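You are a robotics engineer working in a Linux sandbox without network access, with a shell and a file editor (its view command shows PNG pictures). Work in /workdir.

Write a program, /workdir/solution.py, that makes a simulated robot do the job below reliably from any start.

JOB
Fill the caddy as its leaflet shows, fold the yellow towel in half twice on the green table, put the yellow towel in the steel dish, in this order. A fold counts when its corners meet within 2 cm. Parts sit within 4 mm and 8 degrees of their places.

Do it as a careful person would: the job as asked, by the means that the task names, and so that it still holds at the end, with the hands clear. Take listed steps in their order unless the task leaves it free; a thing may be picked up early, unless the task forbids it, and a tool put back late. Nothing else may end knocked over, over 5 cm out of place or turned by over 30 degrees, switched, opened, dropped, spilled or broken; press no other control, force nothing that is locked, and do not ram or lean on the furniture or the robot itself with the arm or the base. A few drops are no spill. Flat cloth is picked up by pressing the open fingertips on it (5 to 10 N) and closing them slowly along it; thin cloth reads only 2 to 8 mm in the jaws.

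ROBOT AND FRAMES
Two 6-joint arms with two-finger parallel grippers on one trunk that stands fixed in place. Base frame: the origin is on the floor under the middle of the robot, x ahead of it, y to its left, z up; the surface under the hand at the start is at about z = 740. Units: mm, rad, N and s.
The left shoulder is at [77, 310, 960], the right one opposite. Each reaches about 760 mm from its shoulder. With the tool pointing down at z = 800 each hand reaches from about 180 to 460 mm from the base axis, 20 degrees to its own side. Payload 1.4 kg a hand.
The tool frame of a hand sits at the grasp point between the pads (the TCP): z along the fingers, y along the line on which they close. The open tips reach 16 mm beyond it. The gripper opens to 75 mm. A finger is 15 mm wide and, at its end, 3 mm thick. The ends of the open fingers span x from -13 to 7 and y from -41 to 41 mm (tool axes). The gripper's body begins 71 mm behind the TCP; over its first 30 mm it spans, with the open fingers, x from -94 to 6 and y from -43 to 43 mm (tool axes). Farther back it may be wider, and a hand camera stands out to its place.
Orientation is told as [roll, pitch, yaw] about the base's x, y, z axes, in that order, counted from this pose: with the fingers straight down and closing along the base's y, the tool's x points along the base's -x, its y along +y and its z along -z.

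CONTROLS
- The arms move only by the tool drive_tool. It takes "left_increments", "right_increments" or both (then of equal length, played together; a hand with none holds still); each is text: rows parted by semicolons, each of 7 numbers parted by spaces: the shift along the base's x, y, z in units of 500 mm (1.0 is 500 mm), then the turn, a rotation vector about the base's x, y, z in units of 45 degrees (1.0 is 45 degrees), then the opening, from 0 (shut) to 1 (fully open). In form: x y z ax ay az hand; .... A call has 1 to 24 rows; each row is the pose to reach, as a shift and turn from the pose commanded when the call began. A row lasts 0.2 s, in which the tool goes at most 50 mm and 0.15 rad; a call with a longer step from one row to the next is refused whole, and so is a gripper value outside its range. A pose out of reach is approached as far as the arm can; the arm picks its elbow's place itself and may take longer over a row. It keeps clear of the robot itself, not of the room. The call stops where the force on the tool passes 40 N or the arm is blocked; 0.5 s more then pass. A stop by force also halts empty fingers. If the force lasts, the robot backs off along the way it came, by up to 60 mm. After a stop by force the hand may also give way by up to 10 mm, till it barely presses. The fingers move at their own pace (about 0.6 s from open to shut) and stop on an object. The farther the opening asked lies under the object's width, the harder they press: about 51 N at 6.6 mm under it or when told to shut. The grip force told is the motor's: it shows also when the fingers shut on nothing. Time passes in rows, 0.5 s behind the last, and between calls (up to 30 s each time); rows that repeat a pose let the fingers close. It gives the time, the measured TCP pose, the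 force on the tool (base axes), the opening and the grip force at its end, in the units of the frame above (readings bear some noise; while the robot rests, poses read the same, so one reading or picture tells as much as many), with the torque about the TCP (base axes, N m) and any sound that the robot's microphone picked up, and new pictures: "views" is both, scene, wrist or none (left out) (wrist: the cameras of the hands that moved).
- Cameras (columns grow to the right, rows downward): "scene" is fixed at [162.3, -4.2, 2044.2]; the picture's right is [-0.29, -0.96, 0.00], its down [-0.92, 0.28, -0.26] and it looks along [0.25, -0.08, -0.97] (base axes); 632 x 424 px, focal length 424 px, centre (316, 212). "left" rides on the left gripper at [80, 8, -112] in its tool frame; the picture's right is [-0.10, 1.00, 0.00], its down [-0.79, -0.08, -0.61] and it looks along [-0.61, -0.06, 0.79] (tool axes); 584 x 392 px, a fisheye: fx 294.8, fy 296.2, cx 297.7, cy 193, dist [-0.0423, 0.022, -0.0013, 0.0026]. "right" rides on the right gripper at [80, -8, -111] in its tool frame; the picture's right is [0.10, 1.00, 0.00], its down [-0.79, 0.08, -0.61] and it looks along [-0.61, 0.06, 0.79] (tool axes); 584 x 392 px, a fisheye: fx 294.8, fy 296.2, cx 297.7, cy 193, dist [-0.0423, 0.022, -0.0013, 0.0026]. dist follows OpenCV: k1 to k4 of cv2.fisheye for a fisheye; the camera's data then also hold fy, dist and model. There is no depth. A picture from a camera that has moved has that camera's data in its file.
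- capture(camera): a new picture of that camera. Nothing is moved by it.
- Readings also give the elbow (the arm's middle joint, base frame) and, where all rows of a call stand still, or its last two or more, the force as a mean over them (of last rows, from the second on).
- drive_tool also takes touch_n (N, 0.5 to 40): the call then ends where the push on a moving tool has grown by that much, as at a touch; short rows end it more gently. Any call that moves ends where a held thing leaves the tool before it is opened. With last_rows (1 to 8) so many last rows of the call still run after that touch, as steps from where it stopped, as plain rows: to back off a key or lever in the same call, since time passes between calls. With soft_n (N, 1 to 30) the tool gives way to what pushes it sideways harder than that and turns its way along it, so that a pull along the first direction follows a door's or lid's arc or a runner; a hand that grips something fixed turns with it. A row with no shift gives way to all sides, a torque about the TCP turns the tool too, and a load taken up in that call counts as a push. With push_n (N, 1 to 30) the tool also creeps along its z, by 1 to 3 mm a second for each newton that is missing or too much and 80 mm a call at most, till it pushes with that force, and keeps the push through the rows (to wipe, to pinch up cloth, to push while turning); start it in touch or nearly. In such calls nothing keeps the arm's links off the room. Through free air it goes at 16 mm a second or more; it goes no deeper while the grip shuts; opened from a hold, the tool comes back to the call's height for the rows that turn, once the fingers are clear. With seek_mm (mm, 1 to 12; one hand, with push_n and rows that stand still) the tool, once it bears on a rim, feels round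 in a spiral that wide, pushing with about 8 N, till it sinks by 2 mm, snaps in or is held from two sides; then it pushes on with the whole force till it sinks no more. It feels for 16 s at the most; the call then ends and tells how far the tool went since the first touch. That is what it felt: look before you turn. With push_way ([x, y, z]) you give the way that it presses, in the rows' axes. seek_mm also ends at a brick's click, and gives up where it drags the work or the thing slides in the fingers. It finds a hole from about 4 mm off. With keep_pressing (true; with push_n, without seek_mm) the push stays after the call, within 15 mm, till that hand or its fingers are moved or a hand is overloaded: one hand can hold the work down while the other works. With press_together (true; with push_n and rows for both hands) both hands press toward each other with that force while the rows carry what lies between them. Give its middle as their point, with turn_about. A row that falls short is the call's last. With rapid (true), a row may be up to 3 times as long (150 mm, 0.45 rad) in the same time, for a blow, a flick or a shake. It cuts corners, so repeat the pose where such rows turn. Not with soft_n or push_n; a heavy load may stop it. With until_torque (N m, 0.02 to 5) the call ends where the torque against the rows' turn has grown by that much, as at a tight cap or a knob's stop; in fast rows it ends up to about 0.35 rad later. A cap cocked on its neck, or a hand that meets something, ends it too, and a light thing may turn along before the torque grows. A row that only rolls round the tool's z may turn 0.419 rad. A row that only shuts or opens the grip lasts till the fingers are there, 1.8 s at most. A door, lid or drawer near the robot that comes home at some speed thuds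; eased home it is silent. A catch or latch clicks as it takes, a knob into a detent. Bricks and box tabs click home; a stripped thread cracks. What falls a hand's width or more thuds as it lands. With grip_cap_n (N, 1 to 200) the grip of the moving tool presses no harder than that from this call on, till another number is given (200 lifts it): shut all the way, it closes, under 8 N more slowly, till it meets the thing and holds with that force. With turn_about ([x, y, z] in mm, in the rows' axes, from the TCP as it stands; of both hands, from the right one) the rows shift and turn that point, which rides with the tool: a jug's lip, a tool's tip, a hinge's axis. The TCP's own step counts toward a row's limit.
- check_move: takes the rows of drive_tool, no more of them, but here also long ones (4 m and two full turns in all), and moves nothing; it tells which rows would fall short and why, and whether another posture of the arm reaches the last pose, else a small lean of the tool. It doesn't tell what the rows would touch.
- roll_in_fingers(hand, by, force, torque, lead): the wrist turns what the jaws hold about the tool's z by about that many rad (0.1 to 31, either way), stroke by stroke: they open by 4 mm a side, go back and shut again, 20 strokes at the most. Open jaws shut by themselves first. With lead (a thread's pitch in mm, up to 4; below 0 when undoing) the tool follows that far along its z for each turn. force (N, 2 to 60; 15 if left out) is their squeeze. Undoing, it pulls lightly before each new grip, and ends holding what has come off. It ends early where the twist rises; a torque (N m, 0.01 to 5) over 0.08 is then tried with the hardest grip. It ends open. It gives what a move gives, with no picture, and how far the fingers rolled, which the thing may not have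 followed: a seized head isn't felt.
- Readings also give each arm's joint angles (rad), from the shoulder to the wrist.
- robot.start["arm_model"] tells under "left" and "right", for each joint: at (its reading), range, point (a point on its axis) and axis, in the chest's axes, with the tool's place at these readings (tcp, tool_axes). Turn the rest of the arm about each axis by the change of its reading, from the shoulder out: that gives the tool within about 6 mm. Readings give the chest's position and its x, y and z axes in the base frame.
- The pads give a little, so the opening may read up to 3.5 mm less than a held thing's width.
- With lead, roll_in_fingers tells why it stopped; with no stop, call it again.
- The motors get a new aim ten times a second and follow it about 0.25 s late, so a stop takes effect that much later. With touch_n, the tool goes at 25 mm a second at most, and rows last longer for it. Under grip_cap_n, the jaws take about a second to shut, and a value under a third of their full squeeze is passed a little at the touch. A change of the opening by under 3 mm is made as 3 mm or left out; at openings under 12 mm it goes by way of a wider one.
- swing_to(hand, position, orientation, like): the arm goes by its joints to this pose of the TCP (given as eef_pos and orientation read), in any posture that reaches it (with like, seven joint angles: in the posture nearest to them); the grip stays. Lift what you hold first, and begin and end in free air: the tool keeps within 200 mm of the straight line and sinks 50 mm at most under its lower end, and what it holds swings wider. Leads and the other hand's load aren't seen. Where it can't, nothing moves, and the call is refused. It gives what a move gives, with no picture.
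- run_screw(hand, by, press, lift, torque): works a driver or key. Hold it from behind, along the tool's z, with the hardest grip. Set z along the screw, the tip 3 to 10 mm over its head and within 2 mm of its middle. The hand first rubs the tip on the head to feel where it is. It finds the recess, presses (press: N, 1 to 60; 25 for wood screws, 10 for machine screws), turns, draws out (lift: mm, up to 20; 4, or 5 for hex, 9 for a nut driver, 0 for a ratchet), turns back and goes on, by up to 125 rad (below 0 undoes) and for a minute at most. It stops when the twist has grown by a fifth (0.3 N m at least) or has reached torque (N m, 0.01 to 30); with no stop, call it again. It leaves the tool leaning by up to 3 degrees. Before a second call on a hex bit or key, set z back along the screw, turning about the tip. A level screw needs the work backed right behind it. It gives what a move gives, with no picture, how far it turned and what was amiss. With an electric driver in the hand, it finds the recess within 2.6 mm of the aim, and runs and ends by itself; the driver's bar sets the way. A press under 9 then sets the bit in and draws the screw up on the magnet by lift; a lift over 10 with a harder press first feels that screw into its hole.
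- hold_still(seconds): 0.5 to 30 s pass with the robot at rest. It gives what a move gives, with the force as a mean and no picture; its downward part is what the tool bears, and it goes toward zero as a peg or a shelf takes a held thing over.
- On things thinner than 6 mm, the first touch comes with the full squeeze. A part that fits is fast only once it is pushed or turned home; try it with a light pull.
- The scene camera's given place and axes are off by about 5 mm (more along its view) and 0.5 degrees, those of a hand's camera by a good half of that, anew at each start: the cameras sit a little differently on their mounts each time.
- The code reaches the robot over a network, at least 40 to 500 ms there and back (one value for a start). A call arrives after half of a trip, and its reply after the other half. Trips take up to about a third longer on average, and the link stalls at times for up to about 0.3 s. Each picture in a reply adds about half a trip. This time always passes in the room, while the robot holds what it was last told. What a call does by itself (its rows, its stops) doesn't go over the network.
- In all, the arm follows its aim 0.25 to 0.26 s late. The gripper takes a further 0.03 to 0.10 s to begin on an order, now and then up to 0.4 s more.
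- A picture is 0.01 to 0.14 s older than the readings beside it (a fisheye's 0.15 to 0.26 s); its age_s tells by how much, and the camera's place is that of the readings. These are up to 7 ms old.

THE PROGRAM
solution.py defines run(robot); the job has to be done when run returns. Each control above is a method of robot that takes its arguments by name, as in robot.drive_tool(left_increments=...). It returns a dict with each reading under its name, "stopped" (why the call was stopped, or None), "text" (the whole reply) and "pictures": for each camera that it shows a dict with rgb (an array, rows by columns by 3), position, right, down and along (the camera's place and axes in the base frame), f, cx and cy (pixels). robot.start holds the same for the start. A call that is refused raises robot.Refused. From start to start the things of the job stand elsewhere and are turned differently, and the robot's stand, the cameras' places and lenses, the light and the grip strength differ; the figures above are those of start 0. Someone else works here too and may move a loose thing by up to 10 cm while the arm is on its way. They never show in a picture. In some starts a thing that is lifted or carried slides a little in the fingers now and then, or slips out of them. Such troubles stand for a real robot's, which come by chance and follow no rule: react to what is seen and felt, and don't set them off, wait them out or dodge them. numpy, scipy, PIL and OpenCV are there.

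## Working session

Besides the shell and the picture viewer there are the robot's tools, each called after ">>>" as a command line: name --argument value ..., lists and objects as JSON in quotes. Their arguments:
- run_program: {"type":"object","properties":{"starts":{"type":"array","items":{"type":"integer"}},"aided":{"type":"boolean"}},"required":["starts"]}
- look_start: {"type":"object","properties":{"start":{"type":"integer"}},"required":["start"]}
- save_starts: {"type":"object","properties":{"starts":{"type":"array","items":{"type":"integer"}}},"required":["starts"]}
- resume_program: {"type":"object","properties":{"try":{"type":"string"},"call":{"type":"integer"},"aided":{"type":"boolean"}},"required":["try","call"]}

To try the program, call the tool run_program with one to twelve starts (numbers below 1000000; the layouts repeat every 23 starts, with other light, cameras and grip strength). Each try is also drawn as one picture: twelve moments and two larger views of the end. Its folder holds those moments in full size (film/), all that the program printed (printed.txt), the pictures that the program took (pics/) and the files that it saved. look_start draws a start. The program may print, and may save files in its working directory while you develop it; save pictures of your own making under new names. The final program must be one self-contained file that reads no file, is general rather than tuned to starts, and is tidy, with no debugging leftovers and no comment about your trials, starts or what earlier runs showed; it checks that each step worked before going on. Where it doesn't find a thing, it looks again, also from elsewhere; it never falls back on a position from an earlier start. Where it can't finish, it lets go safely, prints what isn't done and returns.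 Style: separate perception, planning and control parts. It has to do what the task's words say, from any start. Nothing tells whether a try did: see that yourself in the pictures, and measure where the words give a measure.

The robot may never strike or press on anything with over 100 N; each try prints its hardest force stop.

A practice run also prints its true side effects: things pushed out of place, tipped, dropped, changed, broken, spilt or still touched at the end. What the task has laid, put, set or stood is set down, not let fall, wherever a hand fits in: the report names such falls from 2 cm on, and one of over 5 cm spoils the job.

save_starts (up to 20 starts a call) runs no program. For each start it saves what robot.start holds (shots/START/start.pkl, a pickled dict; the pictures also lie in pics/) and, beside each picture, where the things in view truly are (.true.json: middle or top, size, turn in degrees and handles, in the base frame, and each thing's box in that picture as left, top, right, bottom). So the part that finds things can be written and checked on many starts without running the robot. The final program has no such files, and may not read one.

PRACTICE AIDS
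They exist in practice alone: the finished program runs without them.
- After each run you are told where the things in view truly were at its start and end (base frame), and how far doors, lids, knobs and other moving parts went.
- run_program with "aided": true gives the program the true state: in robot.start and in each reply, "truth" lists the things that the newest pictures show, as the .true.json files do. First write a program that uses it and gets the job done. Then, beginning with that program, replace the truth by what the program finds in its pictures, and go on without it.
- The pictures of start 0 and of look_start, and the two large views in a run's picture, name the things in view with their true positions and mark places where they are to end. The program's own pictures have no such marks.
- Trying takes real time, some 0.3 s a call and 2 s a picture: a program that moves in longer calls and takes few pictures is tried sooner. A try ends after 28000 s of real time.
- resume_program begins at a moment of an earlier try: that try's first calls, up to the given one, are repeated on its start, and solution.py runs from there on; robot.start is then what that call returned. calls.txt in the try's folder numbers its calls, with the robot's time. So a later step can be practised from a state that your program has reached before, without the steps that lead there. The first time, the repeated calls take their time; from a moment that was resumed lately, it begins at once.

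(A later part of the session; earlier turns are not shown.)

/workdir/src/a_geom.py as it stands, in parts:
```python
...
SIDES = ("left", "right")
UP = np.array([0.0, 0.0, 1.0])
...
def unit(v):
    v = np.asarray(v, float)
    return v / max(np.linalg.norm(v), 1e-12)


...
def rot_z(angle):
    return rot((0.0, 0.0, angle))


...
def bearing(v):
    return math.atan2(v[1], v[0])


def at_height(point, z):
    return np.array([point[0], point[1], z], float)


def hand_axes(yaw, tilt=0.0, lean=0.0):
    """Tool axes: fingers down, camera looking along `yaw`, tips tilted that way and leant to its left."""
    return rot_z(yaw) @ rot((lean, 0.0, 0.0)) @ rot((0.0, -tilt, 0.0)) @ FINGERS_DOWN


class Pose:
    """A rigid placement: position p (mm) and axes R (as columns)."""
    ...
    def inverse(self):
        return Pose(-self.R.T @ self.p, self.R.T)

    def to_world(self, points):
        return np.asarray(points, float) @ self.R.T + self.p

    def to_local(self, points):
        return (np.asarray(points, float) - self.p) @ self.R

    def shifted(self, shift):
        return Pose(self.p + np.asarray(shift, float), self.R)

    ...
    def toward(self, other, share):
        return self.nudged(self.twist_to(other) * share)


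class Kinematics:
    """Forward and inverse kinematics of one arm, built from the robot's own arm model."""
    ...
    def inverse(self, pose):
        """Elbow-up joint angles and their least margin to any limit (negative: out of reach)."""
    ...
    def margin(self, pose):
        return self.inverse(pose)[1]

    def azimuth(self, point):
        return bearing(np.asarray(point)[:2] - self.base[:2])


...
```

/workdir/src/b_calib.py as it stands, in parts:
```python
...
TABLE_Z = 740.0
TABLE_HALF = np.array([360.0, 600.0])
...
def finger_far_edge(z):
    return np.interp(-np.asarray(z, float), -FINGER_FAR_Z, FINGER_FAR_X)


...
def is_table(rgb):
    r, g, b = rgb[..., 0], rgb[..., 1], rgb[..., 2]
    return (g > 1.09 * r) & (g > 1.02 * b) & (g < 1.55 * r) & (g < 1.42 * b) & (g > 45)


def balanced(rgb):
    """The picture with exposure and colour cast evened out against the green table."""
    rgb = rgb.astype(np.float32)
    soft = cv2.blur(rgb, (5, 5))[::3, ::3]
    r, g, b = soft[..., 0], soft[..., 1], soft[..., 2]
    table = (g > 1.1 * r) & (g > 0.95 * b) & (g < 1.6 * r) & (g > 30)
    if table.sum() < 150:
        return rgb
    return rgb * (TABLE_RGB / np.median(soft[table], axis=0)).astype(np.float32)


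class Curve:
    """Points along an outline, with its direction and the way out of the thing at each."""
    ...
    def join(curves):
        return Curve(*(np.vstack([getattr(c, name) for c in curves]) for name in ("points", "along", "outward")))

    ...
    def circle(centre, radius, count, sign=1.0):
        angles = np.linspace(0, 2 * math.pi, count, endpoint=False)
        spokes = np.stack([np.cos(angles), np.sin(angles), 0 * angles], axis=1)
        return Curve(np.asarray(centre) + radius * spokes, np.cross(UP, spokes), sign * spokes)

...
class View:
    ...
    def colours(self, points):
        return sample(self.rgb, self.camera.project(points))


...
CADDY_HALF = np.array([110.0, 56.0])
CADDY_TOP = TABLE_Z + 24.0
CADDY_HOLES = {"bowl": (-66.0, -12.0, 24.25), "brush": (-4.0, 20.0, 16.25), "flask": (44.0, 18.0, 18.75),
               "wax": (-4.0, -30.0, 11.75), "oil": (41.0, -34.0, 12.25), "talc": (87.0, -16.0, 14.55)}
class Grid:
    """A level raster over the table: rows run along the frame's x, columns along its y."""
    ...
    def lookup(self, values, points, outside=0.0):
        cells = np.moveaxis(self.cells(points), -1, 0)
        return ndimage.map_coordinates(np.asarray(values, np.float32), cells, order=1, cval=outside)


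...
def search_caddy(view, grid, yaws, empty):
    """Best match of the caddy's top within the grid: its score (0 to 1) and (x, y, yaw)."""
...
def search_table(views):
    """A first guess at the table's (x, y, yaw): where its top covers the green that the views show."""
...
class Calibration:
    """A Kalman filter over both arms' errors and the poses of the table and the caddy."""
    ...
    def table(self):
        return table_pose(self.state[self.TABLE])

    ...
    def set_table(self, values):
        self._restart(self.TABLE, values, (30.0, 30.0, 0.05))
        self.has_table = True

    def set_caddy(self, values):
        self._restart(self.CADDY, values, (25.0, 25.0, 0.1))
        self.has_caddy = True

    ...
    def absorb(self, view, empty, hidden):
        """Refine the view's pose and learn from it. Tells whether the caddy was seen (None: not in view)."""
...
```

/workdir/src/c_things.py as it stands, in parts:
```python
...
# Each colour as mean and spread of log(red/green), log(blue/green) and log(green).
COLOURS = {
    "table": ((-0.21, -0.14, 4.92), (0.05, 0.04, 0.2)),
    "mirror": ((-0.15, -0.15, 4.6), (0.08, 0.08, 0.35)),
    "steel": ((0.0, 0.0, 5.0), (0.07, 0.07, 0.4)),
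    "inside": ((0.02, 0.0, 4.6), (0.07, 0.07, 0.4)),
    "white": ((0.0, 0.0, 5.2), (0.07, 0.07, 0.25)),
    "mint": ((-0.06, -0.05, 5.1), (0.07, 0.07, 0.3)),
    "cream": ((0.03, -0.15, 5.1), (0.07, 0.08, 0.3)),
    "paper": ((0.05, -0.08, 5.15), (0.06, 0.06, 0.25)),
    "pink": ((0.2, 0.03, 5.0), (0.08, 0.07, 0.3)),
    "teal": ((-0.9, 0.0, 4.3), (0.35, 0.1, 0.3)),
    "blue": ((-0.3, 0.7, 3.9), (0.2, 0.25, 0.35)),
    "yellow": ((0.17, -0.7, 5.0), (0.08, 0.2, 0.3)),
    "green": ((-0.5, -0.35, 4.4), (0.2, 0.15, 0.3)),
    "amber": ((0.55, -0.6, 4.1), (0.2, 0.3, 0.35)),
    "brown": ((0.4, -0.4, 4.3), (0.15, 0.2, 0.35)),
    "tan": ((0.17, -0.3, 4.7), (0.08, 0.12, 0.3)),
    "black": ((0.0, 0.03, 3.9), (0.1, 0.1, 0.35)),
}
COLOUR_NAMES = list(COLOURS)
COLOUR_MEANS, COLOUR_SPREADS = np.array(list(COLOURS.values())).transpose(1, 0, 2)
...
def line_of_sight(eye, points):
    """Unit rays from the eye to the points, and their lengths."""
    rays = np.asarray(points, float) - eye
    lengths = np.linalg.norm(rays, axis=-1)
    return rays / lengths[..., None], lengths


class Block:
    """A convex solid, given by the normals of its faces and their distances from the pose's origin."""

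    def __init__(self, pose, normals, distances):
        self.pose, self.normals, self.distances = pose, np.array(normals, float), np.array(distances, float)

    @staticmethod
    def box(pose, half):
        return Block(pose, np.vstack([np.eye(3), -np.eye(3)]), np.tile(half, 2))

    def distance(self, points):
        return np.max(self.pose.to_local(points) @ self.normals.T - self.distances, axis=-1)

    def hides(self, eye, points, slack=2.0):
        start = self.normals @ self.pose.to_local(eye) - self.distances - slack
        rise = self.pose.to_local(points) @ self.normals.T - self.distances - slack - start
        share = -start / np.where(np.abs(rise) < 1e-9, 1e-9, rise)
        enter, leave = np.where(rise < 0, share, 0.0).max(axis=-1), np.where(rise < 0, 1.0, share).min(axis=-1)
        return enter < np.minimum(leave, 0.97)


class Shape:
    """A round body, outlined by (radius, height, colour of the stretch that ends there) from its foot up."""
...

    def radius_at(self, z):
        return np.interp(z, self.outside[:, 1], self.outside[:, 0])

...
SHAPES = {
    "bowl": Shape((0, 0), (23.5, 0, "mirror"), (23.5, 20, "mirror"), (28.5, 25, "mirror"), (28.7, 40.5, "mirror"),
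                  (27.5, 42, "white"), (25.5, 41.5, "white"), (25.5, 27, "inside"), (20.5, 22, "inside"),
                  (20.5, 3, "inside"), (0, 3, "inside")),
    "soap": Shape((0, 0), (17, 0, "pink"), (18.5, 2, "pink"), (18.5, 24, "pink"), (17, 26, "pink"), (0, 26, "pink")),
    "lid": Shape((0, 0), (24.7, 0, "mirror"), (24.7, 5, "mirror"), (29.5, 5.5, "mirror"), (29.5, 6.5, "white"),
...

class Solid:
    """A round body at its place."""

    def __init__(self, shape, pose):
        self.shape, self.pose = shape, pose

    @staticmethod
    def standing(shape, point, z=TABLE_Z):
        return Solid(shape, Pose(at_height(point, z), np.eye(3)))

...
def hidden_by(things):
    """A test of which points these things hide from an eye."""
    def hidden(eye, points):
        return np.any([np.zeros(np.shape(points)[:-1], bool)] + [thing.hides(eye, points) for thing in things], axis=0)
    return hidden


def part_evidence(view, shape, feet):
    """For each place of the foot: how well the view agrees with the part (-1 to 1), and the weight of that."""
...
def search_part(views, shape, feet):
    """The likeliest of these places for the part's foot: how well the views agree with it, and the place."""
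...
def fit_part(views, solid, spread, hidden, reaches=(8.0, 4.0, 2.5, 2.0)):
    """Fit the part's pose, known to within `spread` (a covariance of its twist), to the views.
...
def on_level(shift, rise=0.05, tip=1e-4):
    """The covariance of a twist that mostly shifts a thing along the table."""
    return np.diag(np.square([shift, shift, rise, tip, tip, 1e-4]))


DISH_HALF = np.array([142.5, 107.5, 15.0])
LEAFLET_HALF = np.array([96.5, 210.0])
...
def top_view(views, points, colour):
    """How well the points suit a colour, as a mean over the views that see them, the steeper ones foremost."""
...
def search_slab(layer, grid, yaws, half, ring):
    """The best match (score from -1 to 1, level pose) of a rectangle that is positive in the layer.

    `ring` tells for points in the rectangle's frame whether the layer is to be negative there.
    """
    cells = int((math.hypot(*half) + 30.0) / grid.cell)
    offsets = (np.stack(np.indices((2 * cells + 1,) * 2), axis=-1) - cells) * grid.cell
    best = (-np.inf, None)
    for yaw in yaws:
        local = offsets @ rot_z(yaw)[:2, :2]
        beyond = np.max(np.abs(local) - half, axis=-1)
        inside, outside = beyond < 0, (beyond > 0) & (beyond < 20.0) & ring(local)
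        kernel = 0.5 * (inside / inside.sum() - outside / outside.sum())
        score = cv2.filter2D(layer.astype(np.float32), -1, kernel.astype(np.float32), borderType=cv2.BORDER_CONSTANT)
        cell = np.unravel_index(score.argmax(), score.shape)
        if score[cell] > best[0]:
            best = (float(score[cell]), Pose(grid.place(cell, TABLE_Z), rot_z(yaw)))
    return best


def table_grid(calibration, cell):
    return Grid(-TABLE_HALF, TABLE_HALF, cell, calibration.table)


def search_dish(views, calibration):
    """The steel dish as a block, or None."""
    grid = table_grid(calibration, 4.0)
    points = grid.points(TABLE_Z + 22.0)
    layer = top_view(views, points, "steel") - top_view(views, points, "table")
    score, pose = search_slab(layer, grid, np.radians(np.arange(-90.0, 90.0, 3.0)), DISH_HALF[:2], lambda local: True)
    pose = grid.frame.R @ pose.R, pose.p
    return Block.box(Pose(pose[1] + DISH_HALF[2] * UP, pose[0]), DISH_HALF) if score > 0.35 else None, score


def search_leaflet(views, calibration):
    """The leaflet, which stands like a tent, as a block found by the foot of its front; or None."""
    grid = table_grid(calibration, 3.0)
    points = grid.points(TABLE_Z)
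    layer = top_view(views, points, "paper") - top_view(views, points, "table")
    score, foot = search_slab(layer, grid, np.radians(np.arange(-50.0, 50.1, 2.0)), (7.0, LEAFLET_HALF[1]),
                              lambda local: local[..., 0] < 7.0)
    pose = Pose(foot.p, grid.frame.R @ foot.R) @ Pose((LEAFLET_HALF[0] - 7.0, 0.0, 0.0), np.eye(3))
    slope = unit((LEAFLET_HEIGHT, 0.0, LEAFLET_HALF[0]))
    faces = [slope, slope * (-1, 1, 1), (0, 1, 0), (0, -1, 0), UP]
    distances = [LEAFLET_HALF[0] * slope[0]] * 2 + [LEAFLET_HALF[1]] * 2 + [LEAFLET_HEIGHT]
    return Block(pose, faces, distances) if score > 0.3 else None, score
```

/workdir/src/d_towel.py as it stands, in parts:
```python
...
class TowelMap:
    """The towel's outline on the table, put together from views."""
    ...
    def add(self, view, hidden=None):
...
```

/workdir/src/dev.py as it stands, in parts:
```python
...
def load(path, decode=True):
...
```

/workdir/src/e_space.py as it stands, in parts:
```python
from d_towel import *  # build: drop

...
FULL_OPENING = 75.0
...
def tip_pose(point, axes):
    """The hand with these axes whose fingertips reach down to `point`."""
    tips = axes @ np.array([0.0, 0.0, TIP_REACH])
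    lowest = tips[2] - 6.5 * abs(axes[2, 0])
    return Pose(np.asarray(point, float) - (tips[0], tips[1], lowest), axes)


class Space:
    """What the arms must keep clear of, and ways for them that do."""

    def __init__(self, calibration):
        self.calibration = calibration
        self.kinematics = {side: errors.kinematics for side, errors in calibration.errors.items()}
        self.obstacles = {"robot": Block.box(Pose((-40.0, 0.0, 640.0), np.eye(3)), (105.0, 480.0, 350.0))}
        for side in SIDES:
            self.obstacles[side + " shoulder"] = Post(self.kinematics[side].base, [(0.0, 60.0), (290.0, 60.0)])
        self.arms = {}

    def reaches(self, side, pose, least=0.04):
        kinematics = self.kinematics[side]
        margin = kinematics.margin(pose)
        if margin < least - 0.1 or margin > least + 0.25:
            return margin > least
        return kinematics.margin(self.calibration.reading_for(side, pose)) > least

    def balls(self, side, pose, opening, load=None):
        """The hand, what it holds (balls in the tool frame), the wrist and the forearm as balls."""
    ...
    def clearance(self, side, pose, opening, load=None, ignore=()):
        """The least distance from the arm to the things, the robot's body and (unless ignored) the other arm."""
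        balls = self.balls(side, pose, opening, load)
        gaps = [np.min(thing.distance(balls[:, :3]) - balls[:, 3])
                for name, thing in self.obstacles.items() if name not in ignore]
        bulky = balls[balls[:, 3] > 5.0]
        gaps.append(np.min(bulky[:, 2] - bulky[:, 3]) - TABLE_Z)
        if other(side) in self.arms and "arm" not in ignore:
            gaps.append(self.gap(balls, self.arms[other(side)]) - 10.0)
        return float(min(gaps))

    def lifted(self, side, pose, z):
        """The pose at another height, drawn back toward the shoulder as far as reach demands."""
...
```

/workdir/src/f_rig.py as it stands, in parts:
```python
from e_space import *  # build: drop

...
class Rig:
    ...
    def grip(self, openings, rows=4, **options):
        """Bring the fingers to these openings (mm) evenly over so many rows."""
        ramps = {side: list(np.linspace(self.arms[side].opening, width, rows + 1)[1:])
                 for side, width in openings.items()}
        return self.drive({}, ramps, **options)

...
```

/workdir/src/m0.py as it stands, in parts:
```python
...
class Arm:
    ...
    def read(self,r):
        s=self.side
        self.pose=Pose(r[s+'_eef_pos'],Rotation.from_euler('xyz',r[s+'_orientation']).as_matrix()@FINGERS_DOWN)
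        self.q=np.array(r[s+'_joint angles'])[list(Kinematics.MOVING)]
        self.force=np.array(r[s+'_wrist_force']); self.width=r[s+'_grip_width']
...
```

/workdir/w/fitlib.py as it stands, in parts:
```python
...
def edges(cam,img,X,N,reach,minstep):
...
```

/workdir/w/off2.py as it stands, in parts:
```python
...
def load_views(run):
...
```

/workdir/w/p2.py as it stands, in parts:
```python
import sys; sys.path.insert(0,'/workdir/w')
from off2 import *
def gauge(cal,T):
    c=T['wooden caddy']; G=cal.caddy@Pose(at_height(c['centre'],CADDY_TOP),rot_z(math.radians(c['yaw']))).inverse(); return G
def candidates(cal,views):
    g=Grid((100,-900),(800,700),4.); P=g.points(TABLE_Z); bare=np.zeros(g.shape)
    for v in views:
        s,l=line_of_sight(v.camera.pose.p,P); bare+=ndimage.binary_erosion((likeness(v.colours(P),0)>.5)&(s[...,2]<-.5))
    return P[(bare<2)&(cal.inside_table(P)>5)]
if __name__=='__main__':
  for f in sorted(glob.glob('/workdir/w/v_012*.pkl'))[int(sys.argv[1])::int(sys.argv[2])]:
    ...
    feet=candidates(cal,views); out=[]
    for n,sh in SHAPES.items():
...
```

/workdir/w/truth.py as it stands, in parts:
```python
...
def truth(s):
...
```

View /workdir/w/a.png

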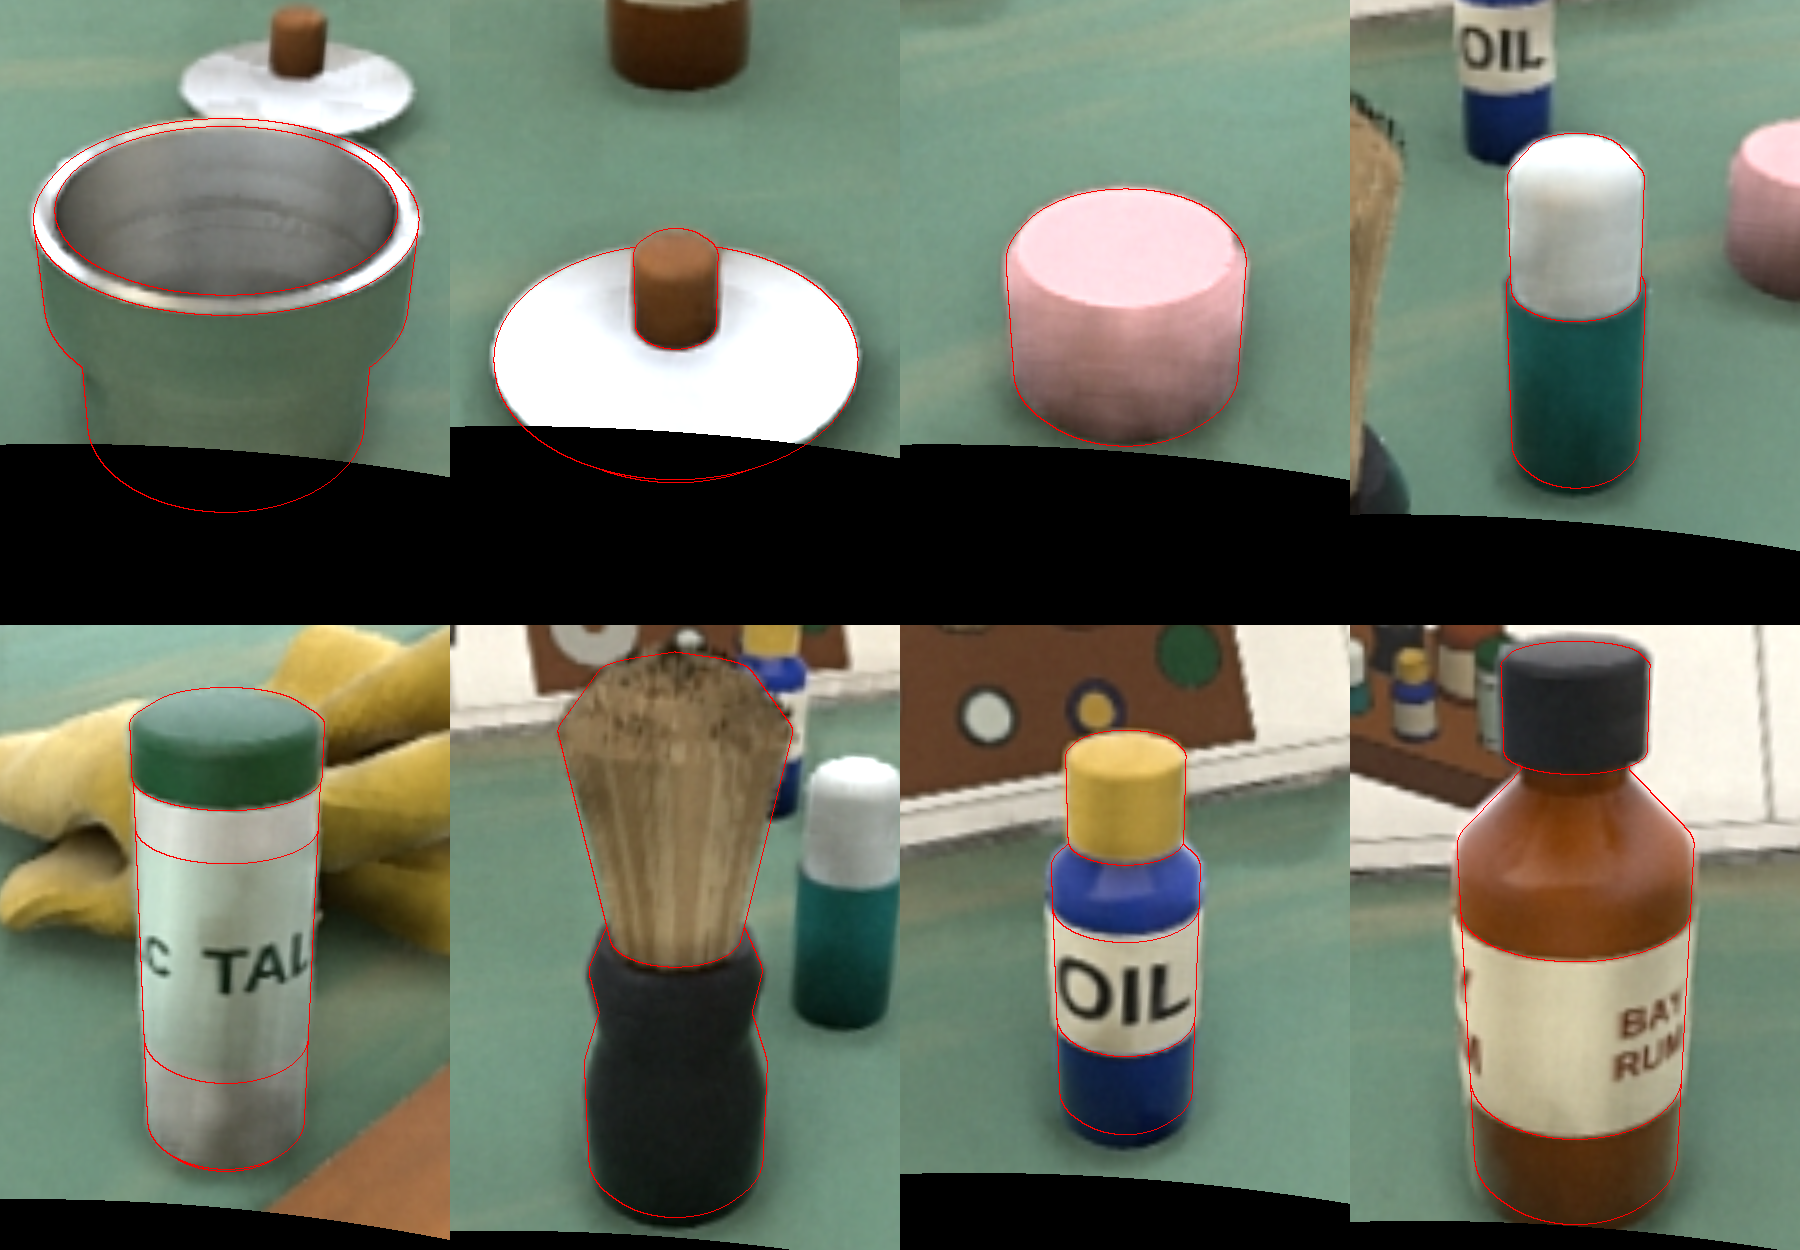

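```bash
cd /workdir; python - <<'E'
import re
s=open('src/c_things.py').read()
a=s.index('COLOURS = {'); b=s.index('COLOUR_NAMES =')
s=s[:a]+'''COLOURS = {
    "table": ((-0.21, -0.14, 4.92), (0.05, 0.04, 0.2)),
    "mirror": ((-0.2, -0.18, 4.5), (0.1, 0.08, 0.3)),
    "steel": ((0.0, -0.03, 5.0), (0.06, 0.07, 0.35)),
    "inside": ((0.02, -0.06, 4.6), (0.06, 0.06, 0.3)),
    "white": ((-0.02, 0.01, 5.3), (0.06, 0.06, 0.25)),
    "mint": ((-0.08, -0.08, 5.1), (0.05, 0.05, 0.25)),
    "cream": ((0.05, -0.16, 5.0), (0.06, 0.07, 0.28)),
    "paper": ((0.05, -0.08, 5.15), (0.06, 0.06, 0.25)),
    "pink": ((0.23, 0.0, 5.2), (0.06, 0.06, 0.35)),
    "teal": ((-0.68, -0.08, 4.3), (0.22, 0.07, 0.25)),
    "blue": ((-0.27, 0.52, 4.05), (0.14, 0.24, 0.3)),
    "yellow": ((0.16, -0.62, 5.15), (0.06, 0.15, 0.25)),
    "green": ((-0.55, -0.32, 4.65), (0.14, 0.1, 0.25)),
    "amber": ((0.48, -0.42, 4.3), (0.18, 0.2, 0.27)),
    "brown": ((0.37, -0.38, 4.5), (0.09, 0.12, 0.33)),
    "tan": ((0.17, -0.3, 4.82), (0.06, 0.07, 0.25)),
    "black": ((-0.07, -0.02, 3.95), (0.1, 0.1, 0.35)),
}
'''+s[b:]
s=s.replace('''    points = grid.points(TABLE_Z + 22.0)
    layer = top_view(views, points, "steel") - top_view(views, points, "table")
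    score, pose = search_slab(layer, grid, np.radians(np.arange(-90.0, 90.0, 3.0)), DISH_HALF[:2], lambda local: True)
    pose = grid.frame.R @ pose.R, pose.p
    return Block.box(Pose(pose[1] + DISH_HALF[2] * UP, pose[0]), DISH_HALF) if score > 0.35 else None, score
''','''    points = grid.points(TABLE_Z + 2 * DISH_HALF[2])
    layer = top_view(views, points, "steel") - top_view(views, points, "table")
    score, pose = search_slab(layer, grid, np.radians(np.arange(-90.0, 90.0, 2.0)), DISH_HALF[:2], lambda local: True)
    return Block.box(pose.shifted(DISH_HALF[2] * UP), DISH_HALF) if score > 0.3 else None
''')
s=s.replace('Pose(grid.place(cell, TABLE_Z), rot_z(yaw)))','Pose(grid.place(cell, TABLE_Z), grid.frame.R @ rot_z(yaw)))')
s=s.replace('pose = Pose(foot.p, grid.frame.R @ foot.R) @ Pose((LEAFLET_HALF[0] - 7.0, 0.0, 0.0), np.eye(3))','pose = foot @ Pose((LEAFLET_HALF[0] - 12.0, 0.0, 0.0), np.eye(3))')
s=s.replace('if score > 0.3 else None, score','if score > 0.25 else None')
s=s.replace('''    def radius_at(self, z):''','''    def balls(self):
        """Small balls (x, y, z, radius) all over the outside."""
        levels = np.unique(np.round([*np.arange(0.0, self.height, 12.0), *self.outside[:, 1]]))
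        rings = [Curve.circle((0.0, 0.0, z), self.radius_at(z + 0.3) - 1.0, int(self.radius / 2) + 4).points for z in levels]
        return np.column_stack([np.vstack(rings), np.full(sum(map(len, rings)), 1.5)])

    def radius_at(self, z):''')
open('src/c_things.py','w').write(s)

s=open('src/d_towel.py').read()
s+='''

class Heap:
    """The towel as something to keep clear of: a mound over its outline."""

    def __init__(self, towel):
        self.grid, self.middle = towel.grid, towel.middle
        self.gaps = towel.grid.cell * (ndimage.distance_transform_edt(~towel.mask)
                                       - ndimage.distance_transform_edt(towel.mask))

    def distance(self, points):
        gaps, heights = self.grid.lookup(self.gaps, points, 200.0), np.asarray(points)[..., 2] - TABLE_Z
        return np.maximum(np.maximum(gaps + 8.0, heights - 55.0), 0.7 * (gaps + heights))

    def hides(self, eye, points):
        rays = line_of_sight(eye, points)[0]
        return np.any([self.distance(points - back * rays) < -3.0 for back in (10.0, 25.0, 40.0)], axis=0)
'''
open('src/d_towel.py','w').write(s)

s=open('src/e_space.py').read()
s=s.replace('from d_towel import *','from d_scene import *')
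s=s.replace('''    def __init__(self, calibration):
        self.calibration = calibration
        self.kinematics = {side: errors.kinematics for side, errors in calibration.errors.items()}
        self.obstacles = {"robot": Block.box(Pose((-40.0, 0.0, 640.0), np.eye(3)), (105.0, 480.0, 350.0))}
        for side in SIDES:
            self.obstacles[side + " shoulder"] = Post(self.kinematics[side].base, [(0.0, 60.0), (290.0, 60.0)])
        self.arms = {}
''','''    def __init__(self, scene):
        self.scene, self.calibration = scene, scene.calibration
        self.kinematics = {side: errors.kinematics for side, errors in self.calibration.errors.items()}
        shoulder = Shape((0, 0), (60, 0, "black"), (60, 290, "black"), (0, 290, "black"))
        self.body = [Block.box(Pose((-40.0, 0.0, 640.0), np.eye(3)), (105.0, 480.0, 350.0))]
        self.body += [Solid.standing(shoulder, self.kinematics[side].base) for side in SIDES]
        self.arms = {}
''')
s=s.replace('''        gaps = [np.min(thing.distance(balls[:, :3]) - balls[:, 3])
                for name, thing in self.obstacles.items() if name not in ignore]
''','''        things = self.body + [thing for name, thing in self.scene.things.items() if name not in ignore]
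        gaps = [thing.gap(balls) for thing in things]
''')
open('src/e_space.py','w').write(s)

s=open('src/c_things.py').read()
s=s.replace('''class Block:
    """A convex''','''class Thing:
    """Something that takes up room: it tells its distance from points, and which points it hides from an eye."""

    def gap(self, balls):
        return np.min(self.distance(balls[:, :3]) - balls[:, 3])


class Block(Thing):
    """A convex''').replace('class Solid:','class Solid(Thing):')
s=s.replace('''    def hides(self, eye, points, slack=2.0):
        eye = self.pose.to_local(eye)''','''    def gap(self, balls):
        local = self.pose.to_local(balls[:, :3])
        rough = np.maximum(np.hypot(local[:, 0], local[:, 1]) - self.shape.radius, local[:, 2] - self.shape.height)
        rough -= balls[:, 3]
        return rough.min() if rough.min() > 30.0 else min(30.0, super().gap(balls[rough <= 30.0]))

    def hides(self, eye, points, slack=2.0):
        eye = self.pose.to_local(eye)''')
open('src/c_things.py','w').write(s)
s=open('src/d_towel.py').read().replace('class Heap:','class Heap(Thing):'); open('src/d_towel.py','w').write(s)
E
cat > src/d_scene.py <<'E'
from d_towel import *  # build: drop

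# ======================================================================================
# Perception: the scene as a whole
# ======================================================================================
HOLE_DEPTH = 20.0
# Where each part belongs, in the leaflet's order: its hole, and its foot's height above that hole's floor.
SEATS = {"bowl": ("bowl", 0.0), "soap": ("bowl", 3.0), "lid": ("bowl", 37.0), "wax": ("wax", 0.0),
         "oil": ("oil", 0.0), "talc": ("talc", 0.0), "flask": ("flask", 0.0), "brush": ("brush", 0.0)}


def seat_in_caddy(name):
    hole, rise = SEATS[name]
    return Pose((*CADDY_HOLES[hole][:2], rise - HOLE_DEPTH), np.eye(3))


class Scene:
    """Where the things are, kept up to date from the views."""

    def __init__(self, calibration):
        self.calibration = calibration
        self.things = {}
        self.seated = {}
        self.lost = set()

    @property
    def empty_holes(self):
        return [name for name in CADDY_HOLES if name not in self.seated]

    def seat(self, name):
        return self.calibration.caddy @ seat_in_caddy(name)

    def hidden(self, *but, held=()):
        return hidden_by([thing for name, thing in self.things.items() if name not in but] + list(held))

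    def follow_caddy(self):
        caddy = self.calibration.caddy
        half_height = (CADDY_TOP - TABLE_Z) / 2
        self.things["caddy"] = Block.box(caddy.shifted(-half_height * UP), (*CADDY_HALF, half_height))
        for name, place in self.seated.items():
            self.things[name] = Solid(SHAPES[name], caddy @ place)

    def align(self, view, held=()):
        """Place the view exactly, by the caddy and the table's edges. Tells whether the caddy was where it is thought to be."""
        found = self.calibration.absorb(view, self.empty_holes, self.hidden("caddy", held=held))
        if self.calibration.has_caddy:
            self.follow_caddy()
        return found

    def find_caddy(self, views):
        """Search the views for the caddy, and confirm it by its edges."""
        grid = Grid((50.0, -750.0), (800.0, 750.0), 4.0)
        places = [(*search_caddy(view, grid, np.arange(0.0, 2 * math.pi, 0.1), self.empty_holes), view) for view in views]
        for _, place, view in sorted(places, key=lambda found: -found[0])[:3]:
            self.calibration.set_caddy(place)
            self.follow_caddy()
            if self.align(view):
                return True
        self.calibration.has_caddy = False
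        return False

    def free_feet(self, views, middle=None, reach=None):
        """Places on the table that the views show as not bare and that no large thing takes up."""
        points = table_grid(self.calibration, 5.0).points(TABLE_Z).reshape(-1, 3)
        keep = top_view(views, points, "table") < 0.62
        keep &= np.any([np.isfinite(view.colours(points)[:, 0]) for view in views], axis=0)
        for name in {"caddy", "dish", "leaflet"} & set(self.things):
            keep &= self.things[name].distance(points + 5.0 * UP) > 3.0
        return points[keep if middle is None else keep & (np.linalg.norm(points - middle, axis=1) < reach)]

    def find_part(self, name, views, feet):
        """Search these places for a loose part; tells whether it was found."""
        for _ in range(3):
            score, foot = search_part(views, SHAPES[name], feet) if len(feet) else (0.0, None)
            if score < 0.3:
                break
            near = sorted(views, key=lambda view: -part_evidence(view, SHAPES[name], foot[None])[1][0])[:3]
            part, share = fit_part(near, Solid.standing(SHAPES[name], foot), on_level(4.0), self.hidden(name, "towel"))
            if share > 0.45:
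                self.things[name] = part
                self.lost.discard(name)
                return True
            feet = feet[np.linalg.norm(feet - foot, axis=1) > 15.0]
        self.lost.add(name)
        return False

    def take_in(self, views, in_hand=()):
        """Find everything anew in views of the whole table."""
        self.things = {}
        for view in views:
            self.calibration.place(view)
        steep = sorted(views, key=lambda view: -np.sum(is_wood(view.rgb[:view.camera.height // 2])))
        if not self.find_caddy(steep[:5]):
            return
        for view in views:
            self.align(view)
        if not self.calibration.has_table:
            self.calibration.set_table(search_table(views))
            for view in views + views:
                self.align(view)
        for name, search in (("dish", search_dish), ("leaflet", search_leaflet)):
            thing = search(views, self.calibration)
            self.things.update({name: thing} if thing else {})
        feet = self.free_feet(views)
        for name in SEATS:
            if name not in self.seated and name not in in_hand:
                self.find_part(name, views, feet)
        towel = TowelMap(self.calibration.table.p, TABLE_HALF[1], 4.0)
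        for view in views:
            towel.add(view)
        if towel.area:
            self.things["towel"] = Heap(towel)

    def check_parts(self, view, held=()):
        """See whether the loose parts that the view should show are still there, and follow those that are not."""
        for name in [name for name in SEATS if name in self.things and name not in self.seated]:
            part = self.things[name]
            axis = part.pose.to_world(np.outer((0.1, 0.5, 0.9), part.shape.height * UP))
            agreement, weight = part_evidence(view, part.shape, part.pose.p[None])
            if weight[0] < 0.45 or self.hidden(name, held=held)(view.camera.pose.p, axis).any():
                continue
            fitted, share = fit_part([view], part, on_level(3.0), self.hidden(name, held=held))
            if share > 0.45:
                self.things[name] = fitted
            elif agreement[0] < 0.25:
                self.find_part(name, [view], self.free_feet([view], part.pose.p, 130.0))
E
python - <<'E'
s=open('/workdir/src/b_calib.py').read()
s=s.replace('''def balanced(rgb):''','''def is_wood(rgb):
    r, g, b = rgb[..., 0], rgb[..., 1], rgb[..., 2]
    return (r > 1.17 * g) & (r > 1.35 * b) & (r > 95)


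def balanced(rgb):''')
s=s.replace('''    r, g, b = rgb[..., 0], rgb[..., 1], rgb[..., 2]
    wood = (r > 1.17 * g) & (r > 1.35 * b) & (r > 95)
    layers = [np.where(np.isfinite(r), np.where(wood, 1.0, -1.0), 0.0).astype(np.float32),''','''    layers = [np.where(np.isfinite(rgb[..., 0]), np.where(is_wood(rgb), 1.0, -1.0), 0.0).astype(np.float32),''')
open('/workdir/src/b_calib.py','w').write(s)
s=open('/workdir/src/d_scene.py').read()
s=s.replace('''        steep = sorted(views, key=lambda view: -np.sum(is_wood(view.rgb[:view.camera.height // 2])))
        if not self.find_caddy(steep[:5]):
''','''        if not self.find_caddy(views):
''')
open('/workdir/src/d_scene.py','w').write(s)
E
cat > w/p6.py <<'E'
import sys; sys.path.insert(0,'/workdir/w')
from p2 import *; from d_scene import *
for d in sorted(glob.glob('/workdir/runs/012_*'))[int(sys.argv[1])::2]:
    run=d.split('/')[-1]; cal,V,T=load_views(run); t=time.time(); sc=Scene(cal); sc.take_in(list(V.values())); G=gauge(cal,T)
    e=lambda n,k: int(np.linalg.norm((sc.things[n].pose.p-G.to_world(T[k].get('top',T[k].get('centre'))))[:2])) if n in sc.things else None
    print(run,[e(n,k) for n,k in NAMES.items()],e('dish','steel dish'),round(math.degrees(bearing(sc.things['dish'].pose.R[:,0]))),e('leaflet','caddy leaflet'),'towel' in sc.things,'%.0fs'%(time.time()-t),flush=True)
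    for v in V.values(): v.whole=None
    pickle.dump((sc,T),open(f'/workdir/w/s_{run}.pkl','wb'))
E
python w/p6.py 0 > w/o0.txt & python w/p6.py 1; wait; cat w/o0.txt
```

```text
012_start1 [2, 1, 3, 2, 1, 2, 2, 1] 8 1 3 True 19s
012_start13 [0, 1, 1, 2, 1, 1, 4, 2] 6 -1 1 True 17s
012_start17 [0, 0, 3, 1, 1, 1, 2, 1] 2 -2 2 True 18s
012_start2 [1, 0, 2, 0, 2, 0, 1, 2] 3 1 5 True 18s
012_start3 [1, 1, 3, 1, 1, 1, 1, 2] 3 -2 1 True 19s
012_start8 [1, 4, 2, 1, 4, 1, 2, 1] 8 -3 2 True 19s
012_start0 [0, 0, 1, 0, 2, 1, 0, 1] 2 -2 0 True 18s
012_start12 [1, 2, 2, 1, 4, 1, 1, 3] 6 -1 3 True 17s
012_start14 [0, 2, 2, 2, 1, 1, 1, 2] 8 2 5 True 20s
012_start19 [3, 3, 1, 3, 3, 4, 3, 2] 2 2 2 True 18s
012_start20 [1, 1, 2, 3, 2, 2, 1, 2] 2 0 3 True 19s
012_start5 [2, 1, 1, 3, 1, 2, 4, 2] 7 1 5 True 19s
```

```bash
cd /workdir; python - <<'E'
s=open('/workdir/src/d_scene.py').read()
a=s.index('        places = [(*search_caddy'); b=s.index('        self.calibration.has_caddy = False')
s=s[:a]+'''        for view in views:
            score, place = search_caddy(view, grid, np.arange(0.0, 2 * math.pi, 0.1), self.empty_holes)
            if score > 0.35:
                self.calibration.set_caddy(place)
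                self.follow_caddy()
                if self.align(view):
                    return True
'''+s[b:]
open('/workdir/src/d_scene.py','w').write(s)
s=open('/workdir/src/f_rig.py').read().replace('from e_space import *','from e_transfer import *'); open('/workdir/src/f_rig.py','w').write(s)
E
cat > src/e_transfer.py <<'E'
from e_space import *  # build: drop

# ======================================================================================
# Planning: taking a part from one place to another
# ======================================================================================
# Heights above a part's foot: of the fingertips, and of the middle of the stretch that the pads hold.
GRIPS = {"bowl": (25.0, 34.0), "soap": (16.0, 21.0), "lid": (13.5, 19.5), "wax": (34.0, 44.0),
         "oil": (27.0, 37.0), "talc": (45.0, 57.0), "flask": (38.0, 50.0), "brush": (64.0, 77.0)}
TILTS = (0.1, 0.25, 0.4, 0.55, 0.7, 0.85)
TURNS = np.radians([0, 15, -15, 30, -30, 45, -45, 60, -60, 75, -75, 90, -90, 105, -105])


def grip_width(name):
    return 2 * SHAPES[name].radius_at(GRIPS[name][1])


def grip_pose(name, foot, yaw, tilt):
    """The hand that holds the upright part with its foot at this point."""
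    tips, middle = GRIPS[name]
    hand = tip_pose(np.asarray(foot) + tips * UP, hand_axes(yaw, tilt))
    z = np.arange(FINGER_TIP, -15.0, -0.5)
    pad = hand.to_world(np.stack([np.maximum((6.5 + finger_far_edge(z)) / 2, -5.0), 0 * z, z], axis=1))
    centre = pad[np.argmin(np.abs(pad[:, 2] - foot[2] - middle))]
    return hand.shifted(at_height(foot - centre, 0.0))


class Stop:
    """Where a hand takes or leaves a part: its pose, the pose above it, its opening, and how good that is."""

    def __init__(self, pose, above, opening, merit):
        self.pose, self.above, self.opening, self.merit = pose, above, opening, merit


class Transfer:
    def __init__(self, side, pick, place, merit):
        self.side, self.pick, self.place, self.merit = side, pick, place, merit


class TransferPlanner:
    """Chooses the hand, its tilt and its turns at both ends so that the part stays upright and nothing is touched."""

    def __init__(self, space):
        self.space, self.scene = space, space.scene

    def stop(self, side, name, pose, play, ignore):
        """The stop at this pose with the fingers `play` mm clear of the part, or None if the hand does not fit in."""
        space, shape = self.space, SHAPES[name]
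        if not space.reaches(side, pose, 0.1):
            return None
        above = space.lifted(side, pose, pose.p[2] + shape.height - GRIPS[name][0] + 12.0)
        if above is None or np.linalg.norm((above.p - pose.p)[:2]) > 1.0:
            return None
        opening = min(FULL_OPENING, grip_width(name) + 2 * play)
        room = min(space.clearance(side, place, opening, ignore=(name, "arm", "towel", *ignore))
                   for place in (pose, pose.toward(above, 0.5), above))
        if room < 3.0:
            return None
        towel = self.scene.things.get("towel")
        soft = 0.0 if towel is None else min(0.0, towel.gap(space.balls(side, pose, opening)))
        turn = abs(space.kinematics[side].inverse(pose)[0][5])
        reach = min(space.kinematics[side].margin(above), 0.4)
        return Stop(pose, above, opening, min(room, 11.0) + 0.2 * soft - 1.2 * turn + 5.0 * reach)

    def best_stop(self, side, name, poses, play, ignore):
        stops = [self.stop(side, name, pose, play, ignore) for pose in poses]
        return max(filter(None, stops), key=lambda stop: stop.merit, default=None)

    def pick(self, side, name, tilt):
        foot = self.scene.things[name].pose.p
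        yaws = self.space.kinematics[side].azimuth(foot) + TURNS
        for play in (8.0, 5.0):
            stop = self.best_stop(side, name, [grip_pose(name, foot, yaw, tilt) for yaw in yaws], play, ())
            if stop is not None:
                stop.merit += 0.5 * play
                return stop
        return None

    def place(self, side, name, foot, grip):
        """The best stop that leaves the part, held at `grip` in the tool frame, upright with its foot at this point."""
        hand = Pose(foot, np.eye(3)) @ grip.inverse()
        first = self.space.kinematics[side].azimuth(foot) - bearing(np.cross(hand.R[:, 1], UP))
        poses = [Pose(foot, rot_z(first + turn)) @ grip.inverse() for turn in TURNS]
        return self.best_stop(side, name, poses, 3.0, ("caddy", "bowl") if name in ("soap", "lid") else ("caddy",))

    def transfer(self, name, foot):
        """The best way to bring the part from where it stands to this point; None if there is none."""
        transfers = []
        for side, tilt in itertools.product(SIDES, TILTS):
            pick = self.pick(side, name, tilt)
            place = pick and self.place(side, name, foot, pick.pose.inverse() @ self.scene.things[name].pose)
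            if place:
                transfers.append(Transfer(side, pick, place, pick.merit + place.merit - 6.0 * tilt))
        return max(transfers, key=lambda transfer: transfer.merit, default=None)
E
cat > w/p7.py <<'E'
import sys; sys.path.insert(0,'/workdir/w'); sys.path.insert(0,'/workdir/src')
from e_transfer import *; from truth import *; import pickle,time
def scene_of(k):
    T=truth(k)
    if k+23<40:
        for a,b in truth(k+23).items(): T.setdefault(a,b)
    st=pickle.load(open(f'/workdir/shots/{k}/start.pkl','rb'))
    cal=Calibration({s:Kinematics(st['arm_model'][s],np.array(st['chest position'])) for s in SIDES})
    c=T['wooden caddy']; cal.set_caddy([*c['centre'][:2],math.radians(c['yaw'])]); cal.set_table([*T['green table']['top'][:2],0]); sc=Scene(cal); sc.follow_caddy()
    for s in SIDES: cal.mounts[s]=Pose((80,8 if s=='left' else -8,-111),np.eye(3))
    tab=cal.table.p; sc.things['dish']=Block.box(Pose(tab+[-165,-385,15],np.eye(3)),DISH_HALF)
    slope=unit((LEAFLET_HEIGHT,0,LEAFLET_HALF[0])); sc.things['leaflet']=Block(Pose(tab+[212,285,0],np.eye(3)),[slope,slope*(-1,1,1),(0,1,0),(0,-1,0),UP],[LEAFLET_HALF[0]*slope[0]]*2+[240]*2+[LEAFLET_HEIGHT])
    for n in SEATS:
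        if NAMES[n] in T: sc.things[n]=Solid.standing(SHAPES[n],T[NAMES[n]]['centre'])
    return sc,T
if __name__=='__main__':
  for k in range(int(sys.argv[1]),23,2):
    sc,T=scene_of(k); P=TransferPlanner(Space(sc)); out=[]; t=time.time()
    for n in SEATS:
        if n not in sc.things: out.append('?'); continue
        tr=P.transfer(n,sc.seat(n).p)
        out.append(n[:2]+(' %s%.0f %.0f/%.0f'%(tr.side[0],math.degrees(math.acos(-tr.pick.pose.R[2,2])),tr.pick.merit,tr.place.merit) if tr else ' NONE'+str([int(any(P.pick(s,n,t) for t in TILTS)) for s in SIDES])))
        sc.seated[n]=seat_in_caddy(n); sc.follow_caddy()
    print(k,'|'.join(out),'%.0fs'%(time.time()-t),flush=True)
E
python w/p7.py 0 > w/o0.txt & python w/p7.py 1; wait; cat w/o0.txt
```

```text
1 bo l6 17/13|so l6 16/13|li l6 17/13|wa l14 17/13|oi l6 17/13|ta r32 17/13|fl l23 17/13|br l23 17/13 3s
3 bo l6 17/13|so l6 17/13|li l6 17/13|wa l6 17/13|oi r6 17/13|ta r6 17/13|fl r6 17/13|br r6 17/13 5s
5 bo l6 17/13|so r49 17/13|li r23 17/13|wa l6 17/13|oi r23 17/13|ta l6 17/13|fl l23 16/13|br l14 17/13 3s
7 bo l6 17/13|so l14 17/13|li l6 17/13|wa l6 17/13|oi l32 17/12|ta r6 17/13|fl l23 17/13|br l6 17/13 4s
9 bo r23 17/13|so l6 17/12|li l6 17/12|wa l6 17/13|oi l6 17/13|ta l6 17/13|fl l6 17/13|br l6 17/12 4s
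11 bo l6 17/13|so l6 17/13|li l23 17/13|wa l6 17/13|oi l14 16/13|ta l14 17/13|fl l32 17/12|br l6 17/12 3s
13 bo l6 17/13|so l6 17/13|li l6 17/13|wa l6 17/13|oi l6 16/13|ta l6 17/13|fl l14 17/13|br l6 17/12 4s
15 bo l6 17/13|so l23 17/13|li l6 17/13|wa l6 17/13|oi l23 17/13|ta l32 17/13|fl l23 17/13|br l6 17/12 3s
17 bo l6 16/13|so r6 17/13|li l14 17/13|wa l23 17/13|oi l6 17/13|ta l23 17/13|fl l32 17/13|br l14 16/13 3s
19 bo l6 17/13|so l6 17/13|li l6 16/13|wa l23 17/12|oi l23 16/13|ta l23 17/13|fl l6 16/13|br l23 17/12 3s
21 bo l6 17/13|so l6 17/13|li l6 17/13|wa l6 17/13|oi l23 17/13|ta l23 17/13|fl l23 16/13|br l6 17/12 3s
0 bo l6 17/13|so l14 17/13|li l6 17/13|wa r32 17/13|oi r49 16/13|ta l32 17/13|fl l6 17/13|br l14 17/12 3s
2 bo l6 17/13|so l6 17/13|li l32 17/13|wa l6 17/13|oi l32 17/11|ta l6 17/13|fl l6 17/13|br l32 17/12 3s
4 bo l6 17/13|so l14 17/13|li l14 17/13|wa l6 17/13|oi l32 17/13|ta r32 16/13|fl l14 17/13|br l14 17/13 3s
6 bo l6 17/13|so l6 17/13|li l6 17/13|wa l6 17/13|oi l14 17/13|ta l6 17/13|fl l14 17/13|br l14 17/12 4s
8 bo l6 17/13|so l14 16/12|li l6 17/13|wa l14 17/12|oi l14 17/12|ta l6 17/13|fl l6 17/13|br l6 17/12 3s
10 bo l6 17/13|so l14 16/13|li l6 17/13|wa l32 17/12|oi l6 17/13|ta r40 17/13|fl l6 17/13|br l6 17/12 3s
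12 bo l6 17/13|so r14 17/13|li l6 17/13|wa r6 17/13|oi l14 17/13|ta l6 17/13|fl r6 17/13|br l6 17/13 4s
14 bo l6 17/13|so l14 17/13|li l6 17/13|wa l6 16/13|oi l6 17/13|ta l6 17/13|fl l6 17/13|br l6 17/13 4s
16 bo l6 17/13|so l6 16/13|li l6 17/13|wa r49 17/13|oi l23 16/13|ta l14 17/13|fl l23 17/12|br l6 17/12 3s
18 bo l6 17/13|so l6 17/13|li l14 17/13|wa l23 17/13|oi l6 17/13|ta l6 17/13|fl l23 17/12|br l6 17/12 3s
20 bo l32 17/12|so l6 17/13|li l23 16/13|wa r40 17/13|oi l6 17/13|ta l40 17/13|fl l6 17/13|br r14 17/13 3s
22 bo l6 17/13|so l14 17/13|li l6 17/13|wa l6 17/13|oi l6 17/13|ta l23 17/13|fl l14 17/13|br l6 17/12 3s
```

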